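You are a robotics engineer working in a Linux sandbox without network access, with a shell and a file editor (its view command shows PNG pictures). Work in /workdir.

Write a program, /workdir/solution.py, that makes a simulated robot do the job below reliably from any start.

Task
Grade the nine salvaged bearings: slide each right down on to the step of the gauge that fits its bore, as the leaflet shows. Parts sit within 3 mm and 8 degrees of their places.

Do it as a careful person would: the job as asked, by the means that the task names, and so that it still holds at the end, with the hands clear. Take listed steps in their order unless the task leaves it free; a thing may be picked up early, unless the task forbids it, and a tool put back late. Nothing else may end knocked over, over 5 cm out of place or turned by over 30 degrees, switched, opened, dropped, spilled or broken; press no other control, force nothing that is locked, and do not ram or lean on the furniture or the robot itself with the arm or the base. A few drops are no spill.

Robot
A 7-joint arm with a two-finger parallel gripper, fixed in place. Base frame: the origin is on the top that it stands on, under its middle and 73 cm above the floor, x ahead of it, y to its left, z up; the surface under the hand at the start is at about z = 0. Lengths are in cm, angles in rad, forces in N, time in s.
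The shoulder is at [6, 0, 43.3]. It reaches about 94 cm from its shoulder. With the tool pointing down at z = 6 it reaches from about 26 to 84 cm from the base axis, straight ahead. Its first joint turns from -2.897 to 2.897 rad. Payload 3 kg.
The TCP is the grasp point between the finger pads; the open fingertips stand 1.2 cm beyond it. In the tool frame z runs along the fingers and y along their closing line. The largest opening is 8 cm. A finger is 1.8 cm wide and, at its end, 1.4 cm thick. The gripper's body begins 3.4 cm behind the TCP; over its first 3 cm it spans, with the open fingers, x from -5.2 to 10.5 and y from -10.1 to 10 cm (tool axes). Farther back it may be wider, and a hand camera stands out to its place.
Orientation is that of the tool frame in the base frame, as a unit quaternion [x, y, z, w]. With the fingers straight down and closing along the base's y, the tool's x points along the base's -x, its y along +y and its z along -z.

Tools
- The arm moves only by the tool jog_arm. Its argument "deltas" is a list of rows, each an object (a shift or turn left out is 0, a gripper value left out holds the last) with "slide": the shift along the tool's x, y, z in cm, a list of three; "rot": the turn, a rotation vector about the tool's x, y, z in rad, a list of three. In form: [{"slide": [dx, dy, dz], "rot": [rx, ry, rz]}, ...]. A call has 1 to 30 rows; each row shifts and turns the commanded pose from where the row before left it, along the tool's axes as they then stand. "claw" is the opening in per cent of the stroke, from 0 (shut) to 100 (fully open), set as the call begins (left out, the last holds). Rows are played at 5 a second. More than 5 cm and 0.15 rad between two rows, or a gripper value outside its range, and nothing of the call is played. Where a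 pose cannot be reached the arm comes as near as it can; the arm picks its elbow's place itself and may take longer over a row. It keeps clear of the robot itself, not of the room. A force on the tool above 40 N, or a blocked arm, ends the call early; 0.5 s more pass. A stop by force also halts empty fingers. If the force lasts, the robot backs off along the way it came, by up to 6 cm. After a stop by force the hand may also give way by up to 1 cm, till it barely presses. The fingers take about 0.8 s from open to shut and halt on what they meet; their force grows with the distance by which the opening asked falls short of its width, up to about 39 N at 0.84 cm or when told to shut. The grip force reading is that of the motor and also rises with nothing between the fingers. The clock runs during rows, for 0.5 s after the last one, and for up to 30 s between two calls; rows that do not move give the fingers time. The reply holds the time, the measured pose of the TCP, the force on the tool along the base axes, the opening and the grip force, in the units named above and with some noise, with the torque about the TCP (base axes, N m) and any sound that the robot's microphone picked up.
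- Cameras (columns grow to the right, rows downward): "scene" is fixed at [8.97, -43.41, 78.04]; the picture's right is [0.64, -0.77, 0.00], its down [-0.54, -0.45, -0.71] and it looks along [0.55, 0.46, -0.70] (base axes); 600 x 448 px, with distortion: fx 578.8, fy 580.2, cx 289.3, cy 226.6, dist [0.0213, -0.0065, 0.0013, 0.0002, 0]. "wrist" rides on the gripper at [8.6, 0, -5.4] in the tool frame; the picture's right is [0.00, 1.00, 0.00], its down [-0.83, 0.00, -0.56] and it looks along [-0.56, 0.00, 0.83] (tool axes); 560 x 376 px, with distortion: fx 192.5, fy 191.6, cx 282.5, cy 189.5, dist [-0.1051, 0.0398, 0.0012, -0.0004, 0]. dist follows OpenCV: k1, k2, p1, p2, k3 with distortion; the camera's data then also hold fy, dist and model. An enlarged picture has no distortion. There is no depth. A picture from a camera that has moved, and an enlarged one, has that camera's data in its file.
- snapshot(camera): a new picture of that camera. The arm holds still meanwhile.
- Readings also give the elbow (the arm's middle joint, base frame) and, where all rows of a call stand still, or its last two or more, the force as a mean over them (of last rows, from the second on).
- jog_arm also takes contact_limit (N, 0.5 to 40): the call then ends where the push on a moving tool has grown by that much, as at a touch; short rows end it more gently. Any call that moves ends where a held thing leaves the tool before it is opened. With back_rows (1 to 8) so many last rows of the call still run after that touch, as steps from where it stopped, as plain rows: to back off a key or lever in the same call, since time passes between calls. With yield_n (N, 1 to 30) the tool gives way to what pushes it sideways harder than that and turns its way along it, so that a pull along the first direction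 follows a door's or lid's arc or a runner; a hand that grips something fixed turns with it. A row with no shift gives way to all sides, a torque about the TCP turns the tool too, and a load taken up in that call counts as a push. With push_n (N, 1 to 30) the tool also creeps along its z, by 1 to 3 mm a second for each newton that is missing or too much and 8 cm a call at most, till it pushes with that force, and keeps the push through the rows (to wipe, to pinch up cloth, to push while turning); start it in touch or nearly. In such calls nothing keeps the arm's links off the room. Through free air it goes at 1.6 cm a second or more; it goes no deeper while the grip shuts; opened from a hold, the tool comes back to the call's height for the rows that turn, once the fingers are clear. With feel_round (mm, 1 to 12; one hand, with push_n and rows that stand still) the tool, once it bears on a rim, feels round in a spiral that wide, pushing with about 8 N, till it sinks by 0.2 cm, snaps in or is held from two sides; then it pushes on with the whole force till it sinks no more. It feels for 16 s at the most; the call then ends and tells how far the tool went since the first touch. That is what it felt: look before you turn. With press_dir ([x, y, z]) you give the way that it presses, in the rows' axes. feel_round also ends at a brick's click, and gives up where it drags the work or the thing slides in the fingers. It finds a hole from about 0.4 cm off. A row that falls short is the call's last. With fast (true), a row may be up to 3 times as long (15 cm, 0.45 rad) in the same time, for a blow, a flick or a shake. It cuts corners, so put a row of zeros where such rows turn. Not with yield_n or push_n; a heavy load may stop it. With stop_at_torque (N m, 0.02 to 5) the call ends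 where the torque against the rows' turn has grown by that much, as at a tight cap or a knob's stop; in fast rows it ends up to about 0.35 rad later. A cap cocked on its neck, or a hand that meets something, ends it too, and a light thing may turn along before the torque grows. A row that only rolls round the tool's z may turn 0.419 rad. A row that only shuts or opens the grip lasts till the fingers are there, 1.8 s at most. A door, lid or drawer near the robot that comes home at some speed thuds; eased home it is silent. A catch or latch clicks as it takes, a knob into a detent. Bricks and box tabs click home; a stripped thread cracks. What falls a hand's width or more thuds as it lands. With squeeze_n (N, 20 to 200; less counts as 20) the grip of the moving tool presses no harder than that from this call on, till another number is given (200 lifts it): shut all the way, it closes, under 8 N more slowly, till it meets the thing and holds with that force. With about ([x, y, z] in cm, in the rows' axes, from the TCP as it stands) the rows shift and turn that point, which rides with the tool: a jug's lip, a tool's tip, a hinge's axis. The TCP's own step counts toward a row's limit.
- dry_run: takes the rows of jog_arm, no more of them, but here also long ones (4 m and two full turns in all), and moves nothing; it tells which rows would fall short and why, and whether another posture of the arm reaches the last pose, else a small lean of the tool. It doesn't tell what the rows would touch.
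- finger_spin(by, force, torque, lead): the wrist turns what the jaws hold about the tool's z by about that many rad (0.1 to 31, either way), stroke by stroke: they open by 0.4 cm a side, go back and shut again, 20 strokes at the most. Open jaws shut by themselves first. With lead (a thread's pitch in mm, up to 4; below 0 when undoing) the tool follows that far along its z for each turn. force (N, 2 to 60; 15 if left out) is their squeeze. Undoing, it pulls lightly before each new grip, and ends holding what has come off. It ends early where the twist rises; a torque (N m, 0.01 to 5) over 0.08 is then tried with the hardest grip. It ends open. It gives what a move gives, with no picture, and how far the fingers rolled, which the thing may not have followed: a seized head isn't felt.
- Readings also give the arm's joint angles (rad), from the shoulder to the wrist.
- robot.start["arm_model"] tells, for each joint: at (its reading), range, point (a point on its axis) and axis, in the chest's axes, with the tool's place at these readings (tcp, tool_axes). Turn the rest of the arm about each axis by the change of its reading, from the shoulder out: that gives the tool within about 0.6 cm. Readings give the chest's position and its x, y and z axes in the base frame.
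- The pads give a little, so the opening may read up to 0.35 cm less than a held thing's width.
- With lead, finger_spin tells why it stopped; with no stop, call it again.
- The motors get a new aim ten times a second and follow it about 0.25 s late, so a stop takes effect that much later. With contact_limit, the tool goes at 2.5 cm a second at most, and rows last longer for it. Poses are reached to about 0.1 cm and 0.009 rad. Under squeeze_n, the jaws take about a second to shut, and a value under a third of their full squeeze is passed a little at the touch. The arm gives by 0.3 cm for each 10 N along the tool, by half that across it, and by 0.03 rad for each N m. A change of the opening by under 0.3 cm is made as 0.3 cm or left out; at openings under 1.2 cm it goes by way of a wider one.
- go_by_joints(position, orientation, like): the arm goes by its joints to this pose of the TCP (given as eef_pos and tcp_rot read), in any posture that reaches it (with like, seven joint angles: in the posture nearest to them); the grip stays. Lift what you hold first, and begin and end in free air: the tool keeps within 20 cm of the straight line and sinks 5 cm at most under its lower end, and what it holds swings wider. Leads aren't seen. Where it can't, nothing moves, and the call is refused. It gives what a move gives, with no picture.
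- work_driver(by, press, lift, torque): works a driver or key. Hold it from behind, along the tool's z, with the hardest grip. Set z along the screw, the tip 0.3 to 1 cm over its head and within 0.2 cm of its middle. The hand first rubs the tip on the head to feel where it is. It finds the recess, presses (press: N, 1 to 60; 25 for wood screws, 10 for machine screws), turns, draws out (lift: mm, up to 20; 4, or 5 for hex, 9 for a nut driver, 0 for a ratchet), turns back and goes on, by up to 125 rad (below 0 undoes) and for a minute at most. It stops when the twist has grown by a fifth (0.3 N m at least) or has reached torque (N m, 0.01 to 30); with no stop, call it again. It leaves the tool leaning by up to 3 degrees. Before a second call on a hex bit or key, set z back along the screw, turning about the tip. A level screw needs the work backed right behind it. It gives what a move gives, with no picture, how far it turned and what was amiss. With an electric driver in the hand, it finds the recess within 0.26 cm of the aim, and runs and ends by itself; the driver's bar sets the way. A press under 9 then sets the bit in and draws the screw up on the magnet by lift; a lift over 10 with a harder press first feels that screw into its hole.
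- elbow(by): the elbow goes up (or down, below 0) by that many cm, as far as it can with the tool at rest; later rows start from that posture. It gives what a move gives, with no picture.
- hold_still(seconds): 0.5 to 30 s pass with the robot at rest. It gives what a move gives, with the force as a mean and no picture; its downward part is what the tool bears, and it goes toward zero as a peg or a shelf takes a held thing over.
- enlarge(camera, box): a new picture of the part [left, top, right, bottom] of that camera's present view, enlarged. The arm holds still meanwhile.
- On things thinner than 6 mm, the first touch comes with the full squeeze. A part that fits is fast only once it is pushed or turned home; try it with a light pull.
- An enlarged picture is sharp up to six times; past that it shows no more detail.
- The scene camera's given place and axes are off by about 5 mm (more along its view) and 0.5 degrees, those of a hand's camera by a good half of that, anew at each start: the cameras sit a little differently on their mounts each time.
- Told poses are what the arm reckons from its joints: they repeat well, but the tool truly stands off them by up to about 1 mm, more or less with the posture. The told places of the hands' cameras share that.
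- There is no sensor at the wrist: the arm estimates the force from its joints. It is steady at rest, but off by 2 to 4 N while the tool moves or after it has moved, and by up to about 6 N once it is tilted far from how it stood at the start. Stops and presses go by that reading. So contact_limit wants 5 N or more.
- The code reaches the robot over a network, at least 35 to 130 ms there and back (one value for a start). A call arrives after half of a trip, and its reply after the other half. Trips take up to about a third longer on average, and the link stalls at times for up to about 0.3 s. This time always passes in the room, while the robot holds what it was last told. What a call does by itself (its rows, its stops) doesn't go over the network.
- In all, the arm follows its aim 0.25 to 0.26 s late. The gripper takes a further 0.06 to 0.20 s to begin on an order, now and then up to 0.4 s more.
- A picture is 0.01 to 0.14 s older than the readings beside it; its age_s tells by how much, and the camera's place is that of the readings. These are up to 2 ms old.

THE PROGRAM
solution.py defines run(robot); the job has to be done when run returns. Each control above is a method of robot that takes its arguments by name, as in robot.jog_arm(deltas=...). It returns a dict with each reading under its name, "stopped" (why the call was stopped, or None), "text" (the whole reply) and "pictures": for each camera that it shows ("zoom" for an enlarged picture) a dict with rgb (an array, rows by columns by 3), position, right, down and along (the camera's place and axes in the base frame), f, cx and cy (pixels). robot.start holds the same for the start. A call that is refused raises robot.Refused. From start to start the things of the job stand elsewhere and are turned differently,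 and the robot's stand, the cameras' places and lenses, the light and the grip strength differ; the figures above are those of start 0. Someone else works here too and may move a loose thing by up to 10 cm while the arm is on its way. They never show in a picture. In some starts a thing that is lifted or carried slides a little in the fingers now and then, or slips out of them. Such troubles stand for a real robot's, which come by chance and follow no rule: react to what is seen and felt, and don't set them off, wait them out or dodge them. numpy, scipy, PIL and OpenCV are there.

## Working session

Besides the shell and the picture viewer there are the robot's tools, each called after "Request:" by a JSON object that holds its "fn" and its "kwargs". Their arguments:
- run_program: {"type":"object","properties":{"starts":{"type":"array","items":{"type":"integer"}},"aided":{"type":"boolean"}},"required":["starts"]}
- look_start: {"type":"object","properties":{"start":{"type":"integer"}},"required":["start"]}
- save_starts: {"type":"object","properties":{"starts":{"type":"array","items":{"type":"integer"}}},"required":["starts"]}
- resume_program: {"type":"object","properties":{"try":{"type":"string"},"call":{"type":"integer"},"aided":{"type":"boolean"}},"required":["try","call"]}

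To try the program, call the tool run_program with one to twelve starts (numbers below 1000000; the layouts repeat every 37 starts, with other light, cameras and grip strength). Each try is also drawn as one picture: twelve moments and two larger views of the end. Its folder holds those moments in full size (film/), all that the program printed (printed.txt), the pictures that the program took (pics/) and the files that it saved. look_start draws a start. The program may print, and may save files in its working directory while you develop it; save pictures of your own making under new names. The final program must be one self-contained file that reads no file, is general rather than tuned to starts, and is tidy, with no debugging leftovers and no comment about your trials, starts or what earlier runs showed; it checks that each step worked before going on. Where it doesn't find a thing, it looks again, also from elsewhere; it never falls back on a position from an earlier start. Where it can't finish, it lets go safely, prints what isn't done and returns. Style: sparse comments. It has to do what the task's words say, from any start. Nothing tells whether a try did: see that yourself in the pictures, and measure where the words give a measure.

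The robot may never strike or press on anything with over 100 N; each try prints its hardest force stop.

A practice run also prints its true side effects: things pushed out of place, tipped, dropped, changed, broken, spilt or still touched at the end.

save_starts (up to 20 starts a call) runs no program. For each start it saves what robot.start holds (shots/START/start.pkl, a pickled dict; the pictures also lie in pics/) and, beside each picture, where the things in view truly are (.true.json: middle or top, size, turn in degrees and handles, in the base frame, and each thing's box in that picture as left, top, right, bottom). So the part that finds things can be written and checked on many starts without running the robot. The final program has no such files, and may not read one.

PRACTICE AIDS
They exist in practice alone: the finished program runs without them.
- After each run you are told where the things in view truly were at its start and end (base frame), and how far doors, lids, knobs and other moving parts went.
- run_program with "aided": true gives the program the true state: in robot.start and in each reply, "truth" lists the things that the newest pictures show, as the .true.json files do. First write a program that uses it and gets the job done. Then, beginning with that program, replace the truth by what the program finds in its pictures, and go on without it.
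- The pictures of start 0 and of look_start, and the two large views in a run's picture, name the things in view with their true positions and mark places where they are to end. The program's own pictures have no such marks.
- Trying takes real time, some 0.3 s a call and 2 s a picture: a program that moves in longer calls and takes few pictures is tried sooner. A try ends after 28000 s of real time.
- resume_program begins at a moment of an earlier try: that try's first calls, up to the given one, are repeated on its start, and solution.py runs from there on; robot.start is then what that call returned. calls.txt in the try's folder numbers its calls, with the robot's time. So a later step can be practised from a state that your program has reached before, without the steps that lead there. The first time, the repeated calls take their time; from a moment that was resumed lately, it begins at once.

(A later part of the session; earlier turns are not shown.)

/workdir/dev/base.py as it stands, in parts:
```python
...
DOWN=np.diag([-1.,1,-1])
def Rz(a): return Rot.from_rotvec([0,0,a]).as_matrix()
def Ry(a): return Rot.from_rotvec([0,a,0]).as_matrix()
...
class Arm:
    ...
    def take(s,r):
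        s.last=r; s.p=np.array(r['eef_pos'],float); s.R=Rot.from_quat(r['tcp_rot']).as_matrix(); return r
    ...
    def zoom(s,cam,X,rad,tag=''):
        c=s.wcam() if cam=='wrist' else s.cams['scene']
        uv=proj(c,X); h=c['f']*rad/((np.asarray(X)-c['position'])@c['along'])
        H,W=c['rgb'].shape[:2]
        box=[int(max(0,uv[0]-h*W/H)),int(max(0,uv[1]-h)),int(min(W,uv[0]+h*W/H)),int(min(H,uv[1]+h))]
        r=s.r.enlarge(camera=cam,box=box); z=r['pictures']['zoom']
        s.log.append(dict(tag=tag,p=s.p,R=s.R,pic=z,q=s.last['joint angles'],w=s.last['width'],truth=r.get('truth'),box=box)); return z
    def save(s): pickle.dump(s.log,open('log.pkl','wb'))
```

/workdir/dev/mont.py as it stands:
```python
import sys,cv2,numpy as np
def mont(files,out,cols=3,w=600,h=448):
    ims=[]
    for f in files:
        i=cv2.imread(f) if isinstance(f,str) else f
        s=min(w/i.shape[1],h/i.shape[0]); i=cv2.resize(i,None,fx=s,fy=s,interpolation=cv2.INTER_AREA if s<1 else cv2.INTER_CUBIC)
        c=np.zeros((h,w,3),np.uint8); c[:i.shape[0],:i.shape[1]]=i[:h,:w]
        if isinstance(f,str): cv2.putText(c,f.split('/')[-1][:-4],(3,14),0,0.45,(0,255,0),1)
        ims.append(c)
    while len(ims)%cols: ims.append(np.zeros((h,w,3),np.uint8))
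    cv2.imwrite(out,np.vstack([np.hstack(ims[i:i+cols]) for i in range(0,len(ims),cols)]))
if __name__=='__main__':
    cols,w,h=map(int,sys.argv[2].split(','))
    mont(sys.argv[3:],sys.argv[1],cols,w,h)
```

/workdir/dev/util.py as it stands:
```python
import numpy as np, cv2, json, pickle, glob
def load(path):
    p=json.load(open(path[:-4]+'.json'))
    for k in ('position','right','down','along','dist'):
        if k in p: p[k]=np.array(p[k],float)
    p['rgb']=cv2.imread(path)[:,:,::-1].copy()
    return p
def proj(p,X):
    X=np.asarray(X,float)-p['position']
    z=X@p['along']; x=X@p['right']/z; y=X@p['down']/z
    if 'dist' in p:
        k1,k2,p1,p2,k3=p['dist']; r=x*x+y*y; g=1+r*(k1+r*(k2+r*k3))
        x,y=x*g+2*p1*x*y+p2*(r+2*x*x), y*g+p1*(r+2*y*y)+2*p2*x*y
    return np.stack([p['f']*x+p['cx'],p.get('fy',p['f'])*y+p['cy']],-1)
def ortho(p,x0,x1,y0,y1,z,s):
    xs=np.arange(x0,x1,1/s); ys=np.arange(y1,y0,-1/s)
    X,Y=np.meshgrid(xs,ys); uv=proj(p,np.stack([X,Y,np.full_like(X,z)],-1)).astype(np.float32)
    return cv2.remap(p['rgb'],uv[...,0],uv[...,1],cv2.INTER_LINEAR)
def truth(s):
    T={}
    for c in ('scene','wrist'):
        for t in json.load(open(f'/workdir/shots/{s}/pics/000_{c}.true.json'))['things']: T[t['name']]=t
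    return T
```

Request:
{"fn": "run_program", "kwargs": {"starts": [0], "aided": true}}

```text
start 0: the program ran to its end; ended at 52 s after 26 calls; force stops 0; side effects: none; picture: runs/008_start0/film.png
truly, at the start (base frame, cm): large black bearing middle [79.2, 17.6, 1.9], turned 161.0 degrees; medium red bearing middle [84.5, 4.5, 1.8], turned 0.0 degrees; small blue bearing middle [41.2, -0.8, 1.7], turned 36.0 degrees; large red bearing middle [31.4, 1.4, 2.0], turned -26.0 degrees; medium blue bearing middle [40.3, 11.1, 1.8], turned 164.0 degrees; small black bearing middle [74.2, 2.1, 1.7], turned 151.0 degrees; large blue bearing middle [72.4, -8.2, 1.9], turned 20.0 degrees; medium black bearing middle [27.7, 12.0, 1.8], turned 75.0 degrees; small red bearing middle [40.5, 4.5, 1.6], turned 0.0 degrees; bearing gauge middle [58.0, 6.5, 5.3], turned 0.0 degrees; leaflet middle [53.0, 34.2, 13.3], turned -6.0 degrees; bearing board middle [58.0, 5.0, 0.6], turned 0.0 degrees
truly, at the end (base frame, cm): medium red bearing middle [84.5, 4.5, 1.8], turned 0.0 degrees; small blue bearing middle [41.2, -0.8, 1.7], turned 36.0 degrees; large red bearing middle [31.4, 1.4, 2.0], turned -26.0 degrees; medium blue bearing middle [40.3, 11.1, 1.8], turned 164.0 degrees; small black bearing middle [74.2, 2.1, 1.7], turned 151.0 degrees; large blue bearing middle [72.4, -8.2, 1.9], turned 20.0 degrees; medium black bearing middle [27.7, 12.0, 1.8], turned 75.0 degrees; small red bearing middle [40.5, 4.5, 1.6], turned 0.0 degrees; bearing gauge middle [58.0, 6.5, 5.3], turned 0.0 degrees; bearing board middle [58.0, 5.0, 0.6], turned 0.0 degrees; leaflet middle [53.0, 34.2, 13.3], turned -6.0 degrees
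-0.29 -0.71] [18.2  2.6 73.5] []
gj 17.9 [27 -2 18] [-0.07 -0.02 -0.    2.9  -0.05  0.86 -0.02] [0.] [ 0.34 -0.02 -0.42  2.9  -0.07  0.86 -0.02] [ 0.   -0.04  0.02] [-0.03 -0.06 -0.02]
   19.5 [27 -2  9] err [ 0.03 -0.01 -0.05] F [-0.6, 0.0, 0.4] None [ 0.3   0.39 -0.28  2.81  0.2   0.56 -0.2 ] [25.2   3.49 69.49] []
   20.8 [21 -2  4] err [0.15 0.03 0.08] F [-0.1, -0.6, 1.0] None [ 0.17  0.59 -0.11  2.88  0.33  0.29 -0.29] [30.29  3.28 64.89] []
   22.2 [27 -2  9] err [ 0.18 -0.01  0.2 ] F [0.2, 0.1, 0.2] None [ 0.3   0.38 -0.28  2.81  0.19  0.57 -0.2 ] [24.99  3.51 69.69] []
   23.7 [27 -2 18] err [ 0.15 -0.01  0.14] F [-0.3, 1.4, 0.4] None [ 0.34 -0.02 -0.42  2.9  -0.07  0.86 -0.01] [13.51 -0.92 75.09] []
   25.7 [50 -2 25] err [0.23 0.06 0.11] F [0.1, 2.9, 0.1] None [ 0.34  0.02 -0.38  2.59  0.01  0.53 -0.05] [14.9 -0.1 74.7] []
gj 30.5 [78  0 15] [ 0.    0.85 -0.    1.87 -0.   -0.23 -3.14] [0.] [ 0.02  0.86 -0.08  1.85 -0.35 -0.22 -2.8 ] [ 0.01 -0.03  0.  ] [0.02 0.01 0.03]
   32.0 [86  0  9] err [ 0.01 -0.03  0.09] F [-0.6, 1.4, -0.2] None [-0.07  1.19  0.03  1.35 -0.37 -0.04 -2.83] [38.29 -1.91 47.6 ] []
   33.6 [88  0  5] err [ 0.03 -0.    0.08] F [0.0, 1.5, 1.7] None [-0.08  1.37  0.07  1.11 -0.37  0.02 -2.86] [38.49 -2.1  41.5 ] []
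   34.8 [90  0  4] err [-0.05  0.04 -0.02] F [0.4, 1.5, 1.1] None [-0.09  1.5   0.12  0.87 -0.36  0.13 -2.92] [38.01 -1.92 37.2 ] []
   35.6 [91  0  4] err [ 0.02 -0.03  0.03] F [1.3, 1.0, 0.0] None [-0.09  1.58  0.16  0.72 -0.35  0.2  -2.97] [37.5  -1.59 34.7 ] []
   36.6 [92  0  4] err [-0.24  0.    0.04] F [1.4, 1.3, -0.5] None [-0.01  1.72  0.04  0.46 -0.06  0.31 -3.13] [36.   -0.11 30.39] []
   38.9 [80  0 12] err [-0.06  0.05 -0.01] F [1.1, 1.8, -0.1] None [-0.    0.97 -0.    1.74 -0.04 -0.22 -3.11] [36.69 -0.1  54.39] []
gj 44.9 [58  7 20] [-0.02  0.39  0.    2.22  1.    0.84  0.74] [0.] [ 0.01  0.39 -0.03  2.22  1.01  0.85  0.73] [-0.03 -0.03  0.04] [-0.01 -0.05 -0.02]
   46.2 [58  7 12] err [ 0.01 -0.01  0.02] F [-0.1, 1.6, -1.2] None [-0.04  0.59  0.03  2.15  1.1   0.76  0.59] [30.51 -0.71 64.81] []
   47.6 [58  7 20] err [-0.02 -0.01 -0.02] F [-0.3, 0.9, -0.6] None [-0.02  0.39  0.    2.23  1.    0.84  0.73] [25.69 -0.41 69.3 ] []
gj 50.9 [58  0 20] [ 0.17  0.41 -0.    2.19 -0.9   0.91 -0.7 ] [0.] [ 0.17  0.41 -0.01  2.19 -0.9   0.91 -0.71] [0.   0.02 0.02] [-0.05 -0.1   0.  ]
   52.4 [58  0 12] err [ 0.01 -0.06 -0.03] F [1.1, 0.2, 1.6] None [ 0.19  0.61 -0.04  2.12 -0.98  0.81 -0.58] [30.38  4.31 64.61] []
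```

```bash
cd /workdir; cat runs/008_start0/printed.txt | head -20
```

```text
gj 2.2 [31.4  1.4 14. ] [ 0.06  0.1  -0.    3.02 -0.   -0.08 -0.74] [6.77] [ 0.15  0.15 -0.37  3.04 -0.97 -0.07 -0.05] [-0.05 -0.01  0.01] [ 0.04 -0.01  0.01]
   3.3 [31.4  1.4  8. ] err [ 0.   -0.05 -0.04] F [-0.9, 0.6, 1.6] None [ 0.55  0.61 -0.65  2.92 -0.92 -0.45  0.07] [28.62  8.1  65.41] []
   4.3 [31.4  1.4  5. ] err [ 0.07 -0.04  0.01] F [-1.7, 0.8, 0.8] None [ 0.56  0.76 -0.59  2.86 -0.83 -0.55  0.05] [31.22 10.29 61.39] []
   6.0 [31.4  1.4 14. ] err [-0.03 -0.04  0.05] F [-1.0, 0.9, 1.2] None [ 0.09  0.15 -0.33  3.02 -1.03 -0.06 -0.  ] [18.81 -1.52 73.31] []
   7.7 [50.   1.4 20. ] err [0.05 0.02 0.  ] F [-1.1, 1.4, 0.2] None [-0.5   0.19  0.49  2.59 -0.23  0.4  -0.61] [19.3  -2.79 73.  ] []
refused it found no way there; nothing moved
   11.8 [28  0  5] err [ 0.02 -0.04 -0.01] F [1.0, -0.2, 0.1] None [-0.41  0.6   0.14  2.66 -2.53  0.14 -0.9 ] [29.09 -8.8  64.71] []
   13.7 [28  0 18] err [-0.01  0.02  0.07] F [-1.3, -0.9, 1.7] None [ 0.78  0.19 -0.96  2.78 -2.58 -0.29 -0.71] [18.2  2.6 73.5] []
gj 17.9 [27 -2 18] [-0.07 -0.02 -0.    2.9  -0.05  0.86 -0.02] [0.] [ 0.34 -0.02 -0.42  2.9  -0.07  0.86 -0.02] [ 0.   -0.04  0.02] [-0.03 -0.06 -0.02]
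   19.5 [27 -2  9] err [ 0.03 -0.01 -0.05] F [-0.6, 0.0, 0.4] None [ 0.3   0.39 -0.28  2.81  0.2   0.56 -0.2 ] [25.2   3.49 69.49] []
   20.8 [21 -2  4] err [0.15 0.03 0.08] F [-0.1, -0.6, 1.0] None [ 0.17  0.59 -0.11  2.88  0.33  0.29 -0.29] [30.29  3.28 64.89] []
   22.2 [27 -2  9] err [ 0.18 -0.01  0.2 ] F [0.2, 0.1, 0.2] None [ 0.3   0.38 -0.28  2.81  0.19  0.57 -0.2 ] [24.99  3.51 69.69] []
   23.7 [27 -2 18] err [ 0.15 -0.01  0.14] F [-0.3, 1.4, 0.4] None [ 0.34 -0.02 -0.42  2.9  -0.07  0.86 -0.01] [13.51 -0.92 75.09] []
   25.7 [50 -2 25] err [0.23 0.06 0.11] F [0.1, 2.9, 0.1] None [ 0.34  0.02 -0.38  2.59  0.01  0.53 -0.05] [14.9 -0.1 74.7] []
gj 30.5 [78  0 15] [ 0.    0.85 -0.    1.87 -0.   -0.23 -3.14] [0.] [ 0.02  0.86 -0.08  1.85 -0.35 -0.22 -2.8 ] [ 0.01 -0.03  0.  ] [0.02 0.01 0.03]
   32.0 [86  0  9] err [ 0.01 -0.03  0.09] F [-0.6, 1.4, -0.2] None [-0.07  1.19  0.03  1.35 -0.37 -0.04 -2.83] [38.29 -1.91 47.6 ] []
   33.6 [88  0  5] err [ 0.03 -0.    0.08] F [0.0, 1.5, 1.7] None [-0.08  1.37  0.07  1.11 -0.37  0.02 -2.86] [38.49 -2.1  41.5 ] []
   34.8 [90  0  4] err [-0.05  0.04 -0.02] F [0.4, 1.5, 1.1] None [-0.09  1.5   0.12  0.87 -0.36  0.13 -2.92] [38.01 -1.92 37.2 ] []
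   35.6 [91  0  4] err [ 0.02 -0.03  0.03] F [1.3, 1.0, 0.0] None [-0.09  1.58  0.16  0.72 -0.35  0.2  -2.97] [37.5  -1.59 34.7 ] []
   36.6 [92  0  4] err [-0.24  0.    0.04] F [1.4, 1.3, -0.5] None [-0.01  1.72  0.04  0.46 -0.06  0.31 -3.13] [36.   -0.11 30.39] []
```

```bash
cd /workdir; cat dev/base.py dev/kin.py > solution.py; cat >> solution.py <<'E'
def run(robot):
    np.set_printoptions(precision=2,suppress=True,linewidth=200)
    a=Arm(robot); C=[a.p.copy(),a.R.copy()]
    def mv(p,R,step=4.5,pad=0,quiet=False,**k):
        rows=a.rows(p,R,step,p0=C[0],R0=C[1])+[{}]*pad; C[0]=np.array(p,float); C[1]=R
        r=a.take(robot.jog_arm(deltas=rows,**k))
        if not quiet: print('  ',np.round(p,2),'err',np.round(a.p-p,2),'F',r['force'],'w',r['width'],r['stopped'],[k for k in r if k not in robot.start and not k.startswith('joints')])
        if r['stopped']: C[0]=a.p.copy(); C[1]=a.R.copy()
        return r
    def tr(n):
        r=robot.snapshot(camera='wrist')
        for t in r['truth']:
            if t['name'].startswith(n): print('      truth',t['name'],t['centre'],t['tilt'],t['foot_top_z'])
    R=Ry(.66)@DOWN
    b=np.array([31.4+.1,1.4,1.2+1.65])
    mv(b+[0,0,12],R,quiet=True); mv(b,R,2); mv(b,R,pad=5,claw=0); tr('large red'); mv(b+[0,0,12],R); tr('large red')
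    a.zoom('wrist',a.p+[0,0,-.7],3.3,'hand')
    R=Rz(-np.pi/2)@R
    P=np.array([58,7-.1,0.])
    mv(P+[0,0,15],R); mv(P+[0,0,12],R); a.zoom('wrist',P+[0,0,11],3.5,'hover'); tr('large red')
    for off in ([.15,0,0],[0,.15,0],[.25,0,0]):
        mv(P+off+[0,0,8],R,2,quiet=True); mv(P+off+[0,0,5.1],R,.5,contact_limit=10); tr('large red'); mv(P+[0,0,8],R,2,quiet=True)
    mv(P+[0,0,4.9],R,.5,contact_limit=10); tr('large red')
    mv(C[0],R,pad=4,claw=80); tr('large red'); mv(P+[0,0,14],R,2)
    R=DOWN@Rz(0)
    R=Ry(.3)@DOWN
    b=np.array([40.5,4.5,1.2+1.55])
    mv(b+[0,0,12],R,quiet=True,claw=50); mv(b,R,2); mv(b,R,pad=5,claw=0); tr('small red'); mv(b+[0,0,12],R,quiet=True)
    a.zoom('wrist',a.p+[0,0,-1],2,'hand')
    R=Rz(.8)@R; P=np.array([66.5,7,0.])
    mv(P+[0,0,14],R); mv(P+[0,0,11.2],R); a.zoom('wrist',P+[0,0,9.5],2.5,'hover');
    for off in ([.1,0,0],[-.1,0,0],[0,.15,0],[0,-.15,0],[.2,0,0],[-.2,0,0],[0,.3,0]):
        mv(P+off+[0,0,11.2],R,2,quiet=True); mv(P+off+[0,0,9.3],R,.3,contact_limit=10); tr('small red'); mv(P+[0,0,11.2],R,2,quiet=True)
    tr('bearing gauge')
    a.save()
E
```

```text
(no output)
```

Request:
{"fn": "run_program", "kwargs": {"starts": [0], "aided": true}}

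```text
start 0: the program ran to its end; ended at 61 s after 66 calls; force stops 0; side effects: bg is still touched; picture: runs/009_start0/film.png
truly, at the start (base frame, cm): large black bearing middle [79.2, 17.6, 1.9], turned 161.0 degrees; medium red bearing middle [84.5, 4.5, 1.8], turned 0.0 degrees; small blue bearing middle [41.2, -0.8, 1.7], turned 36.0 degrees; large red bearing middle [31.4, 1.4, 2.0], turned -26.0 degrees; medium blue bearing middle [40.3, 11.1, 1.8], turned 164.0 degrees; small black bearing middle [74.2, 2.1, 1.7], turned 151.0 degrees; large blue bearing middle [72.4, -8.2, 1.9], turned 20.0 degrees; medium black bearing middle [27.7, 12.0, 1.8], turned 75.0 degrees; small red bearing middle [40.5, 4.5, 1.6], turned 0.0 degrees; bearing gauge middle [58.0, 6.5, 5.3], turned 0.0 degrees; leaflet middle [53.0, 34.2, 13.3], turned -6.0 degrees; bearing board middle [58.0, 5.0, 0.6], turned 0.0 degrees
truly, at the end (base frame, cm): large black bearing middle [79.2, 17.6, 1.9], turned 161.0 degrees; medium red bearing middle [84.5, 4.5, 1.8], turned 0.0 degrees; small blue bearing middle [41.2, -0.8, 1.7], turned 36.0 degrees; large red bearing middle [58.0, 7.0, 4.4], turned -116.0 degrees; medium blue bearing middle [40.3, 11.1, 1.8], turned 164.0 degrees; small black bearing middle [74.2, 2.1, 1.7], turned 151.0 degrees; large blue bearing middle [72.4, -8.2, 1.9], turned 20.0 degrees; medium black bearing middle [27.7, 12.0, 1.8], turned 75.0 degrees; small red bearing middle [66.5, 7.0, 10.0], turned 46.0 degrees; bearing gauge middle [58.0, 6.5, 5.3], turned 0.0 degrees; bearing board middle [58.0, 5.0, 0.6], turned 0.0 degrees; leaflet middle [53.0, 34.2, 13.3], turned -6.0 degrees
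n row 7: the force on the tool changed by as much as was asked; the commanded pose now lies on the row's line, as far along as the tool got ['stopped in row 7']
      truth large red bearing [58.0, 7.0, 4.4] 1 [3.6, 5.2]
   [58.04  6.89  5.21] err [0. 0. 0.] F [0.5, 1.2, 1.4] w 6.44 None ['mean force']
      truth large red bearing [58.0, 7.0, 4.4] 0 [3.6, 5.1]
   [58.   6.9 14. ] err [-0.07  0.03  0.  ] F [-1.0, 2.2, 0.0] w 6.44 None []
   [40.5   4.5   2.75] err [-0.06  0.09 -0.04] F [-0.6, 1.2, 1.3] w 4.05 None []
   [40.5   4.5   2.75] err [-0.07  0.09 -0.02] F [-0.2, 1.6, 1.1] w 2.28 None ['mean force']
      truth small red bearing [40.5, 4.6, 1.6] 0 [1.2, 2.0]
   [66.5  7.  14. ] err [-0.07 -0.01 -0.02] F [-0.5, 0.0, 0.8] w 2.28 None []
   [66.5  7.  11.2] err [0.02 0.01 0.07] F [-0.9, -0.4, 0.6] w 2.28 None []
   [66.6  7.   9.3] err [-0.09  0.01  1.14] F [-0.9, 0.3, 3.0] w 2.28 stopped in row 6: the force on the tool changed by as much as was asked; the commanded pose now lies on the row's line, as far along as the tool got ['stopped in row 6']
      truth small red bearing [66.6, 7.1, 9.3] 0 [8.9, 9.7]
   [66.4  7.   9.3] err [ 0.03 -0.05  0.02] F [-0.7, -0.1, 1.2] w 2.28 None []
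      truth small red bearing [66.5, 7.0, 8.2] 0 [7.8, 8.6]
   [66.5   7.15  9.3 ] err [0.13 0.02 1.2 ] F [0.5, -0.3, 1.0] w 2.28 stopped in row 6: the force on the tool changed by as much as was asked; the commanded pose now lies on the row's line, as far along as the tool got ['stopped in row 6']
      truth small red bearing [66.7, 7.2, 9.4] 4 [8.9, 9.8]
   [66.5   6.85  9.3 ] err [-0.04  0.06  0.05] F [0.0, 2.7, 0.7] w 2.28 None []
      truth small red bearing [66.5, 7.0, 8.2] 3 [7.7, 8.7]
   [66.7  7.   9.3] err [-0.14 -0.04  1.07] F [0.0, -0.3, 1.7] w 2.28 stopped in row 5: the force on the tool changed by as much as was asked; the commanded pose now lies on the row's line, as far along as the tool got ['stopped in row 5']
      truth small red bearing [66.6, 7.0, 9.3] 3 [8.8, 9.7]
   [66.3  7.   9.3] err [ 0.13 -0.05  0.08] F [1.4, -2.1, 1.9] w 2.28 None []
      truth small red bearing [66.5, 7.0, 8.2] 4 [7.8, 8.7]
   [66.5  7.3  9.3] err [0.11 0.05 1.21] F [-0.2, 1.0, 1.3] w 2.28 stopped in row 6: the force on the tool changed by as much as was asked; the commanded pose now lies on the row's line, as far along as the tool got ['stopped in row 6']
      truth small red bearing [66.7, 7.4, 9.4] 4 [8.9, 9.9]
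      truth bearing gauge [58.0, 6.5, 5.3] 0 [1.2, 9.3]
```

```bash
cd /workdir; head -24 runs/009_start0/printed.txt;  python3 dev/mont.py /tmp/m2.png 4,450,302 runs/009_start0/pics/*zoom.png
```

```text
   [31.5   1.4   2.85] err [ 0.04  0.03 -0.07] F [0.3, -0.6, 0.6] w 8.0 None []
   [31.5   1.4   2.85] err [ 0.03  0.01 -0.05] F [0.2, -0.5, 0.3] w 5.13 None ['mean force']
      truth large red bearing [31.4, 1.4, 2.0] 0 [1.2, 2.7]
   [31.5   1.4  14.85] err [ 0.    0.01 -0.04] F [0.8, -0.6, -2.0] w 5.13 None []
      truth large red bearing [31.4, 1.4, 14.0] 0 [13.2, 14.7]
   [58.   6.9 15. ] err [0.04 0.   0.01] F [-1.3, 2.0, -0.6] w 5.13 None []
   [58.   6.9 12. ] err [ 0.05 -0.01  0.01] F [0.3, 1.1, 0.3] w 5.13 None []
      truth large red bearing [58.0, 7.0, 11.1] 0 [10.4, 11.9]
   [58.15  6.9   5.1 ] err [0.12 0.04 2.26] F [0.0, 0.8, 0.0] w 5.13 stopped in row 4: the force on the tool changed by as much as was asked; the commanded pose now lies on the row's line, as far along as the tool got ['stopped in row 4']
      truth large red bearing [58.2, 7.0, 6.5] 1 [5.8, 7.3]
   [58.    7.05  5.1 ] err [-0.01 -0.14  0.09] F [1.6, -0.9, 0.6] w 5.13 None []
      truth large red bearing [58.0, 7.0, 4.4] 0 [3.6, 5.1]
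   [58.25  6.9   5.1 ] err [-0.12 -0.08  2.15] F [-1.2, 1.0, -0.3] w 5.13 stopped in row 3: the force on the tool changed by as much as was asked; the commanded pose now lies on the row's line, as far along as the tool got ['stopped in row 3']
      truth large red bearing [58.1, 6.9, 6.4] 1 [5.7, 7.2]
   [58.   6.9  4.9] err [ 0.04 -0.01  0.31] F [-0.2, 0.5, 1.8] w 5.13 stopped in row 7: the force on the tool changed by as much as was asked; the commanded pose now lies on the row's line, as far along as the tool got ['stopped in row 7']
      truth large red bearing [58.0, 7.0, 4.4] 1 [3.6, 5.2]
   [58.04  6.89  5.21] err [0. 0. 0.] F [0.5, 1.2, 1.4] w 6.44 None ['mean force']
      truth large red bearing [58.0, 7.0, 4.4] 0 [3.6, 5.1]
   [58.   6.9 14. ] err [-0.07  0.03  0.  ] F [-1.0, 2.2, 0.0] w 6.44 None []
   [40.5   4.5   2.75] err [-0.06  0.09 -0.04] F [-0.6, 1.2, 1.3] w 4.05 None []
   [40.5   4.5   2.75] err [-0.07  0.09 -0.02] F [-0.2, 1.6, 1.1] w 2.28 None ['mean force']
      truth small red bearing [40.5, 4.6, 1.6] 0 [1.2, 2.0]
   [66.5  7.  14. ] err [-0.07 -0.01 -0.02] F [-0.5, 0.0, 0.8] w 2.28 None []
   [66.5  7.  11.2] err [0.02 0.01 0.07] F [-0.9, -0.4, 0.6] w 2.28 None []
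```

View /tmp/m2.png

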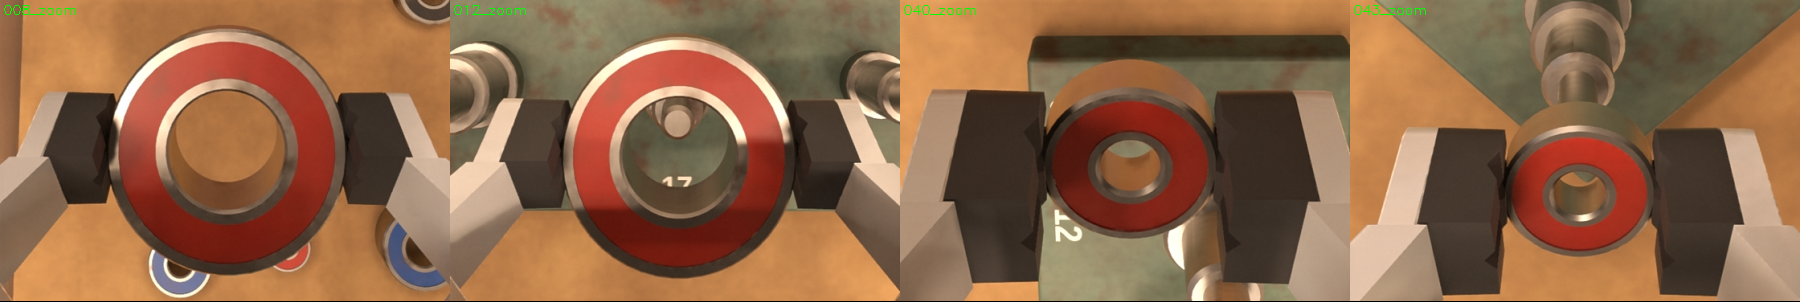

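```bash
cd /workdir/dev; python3 -c "
from util import *
from mont import mont
ims=[]
for s in (3,5,8,11,22,28):
    p=load(f'../shots/{s}/pics/000_scene.png'); t=truth(s)['leaflet']; a=np.radians(t['yaw']); R=np.array([[np.cos(a),-np.sin(a),0],[np.sin(a),np.cos(a),0],[0,0,1]])
    o=p['rgb'][:,:,::-1].copy()
    for P,c in (([[-21,-9.65,0],[21,-9.65,0],[21,3.3,26.5],[-21,3.3,26.5]],(0,255,0)),([[-21,-9.65,0],[21,-9.65,0],[21,9.65,0],[-21,9.65,0]],(255,0,0))):
        uv=proj(p,np.array(P)@R.T+[t['centre'][0],t['centre'][1],0]); cv2.polylines(o,[np.round(uv).astype(np.int32)],True,c,1)
    ims.append(o)
mont(ims,'/tmp/m.png')
for s in range(37):
    T=truth(s)
    if 'leaflet' in T and 'bearing gauge' in T:
        g=T['bearing gauge']; a=np.radians(g['yaw']); d=np.array(T['leaflet']['centre'][:2])-g['centre'][:2]
        print(s,np.round([d@[np.cos(a),np.sin(a)],d@[-np.sin(a),np.cos(a)]],1),T['leaflet']['yaw']-g['yaw'],end='; ')
"
```

```text
0 [-5.  27.7] -6.0; 3 [ 0.1 28.8] 10.0; 4 [ 9.3 28.8] 1.0; 6 [ 7.4 27.2] 3.0; 7 [-0.3 28.7] 3.0; 10 [ 2.5 30.3] 14.0; 11 [ 0.6 29.3] -12.0; 14 [ 1.3 28.8] 8.0; 17 [-4.3 26.5] 6.0; 18 [ 0.3 27. ] -4.0; 22 [-6.  28.6] 9.0; 24 [ 2.5 30. ] -2.0; 26 [-5.6 29.3] 1.0; 28 [-7.8 28.3] -8.0; 29 [-8. 28.] -5.0; 33 [-2.1 27.9] 1.0; 34 [-2.1 29.4] -4.0; 35 [ 4.4 29.4] 10.0; 
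```

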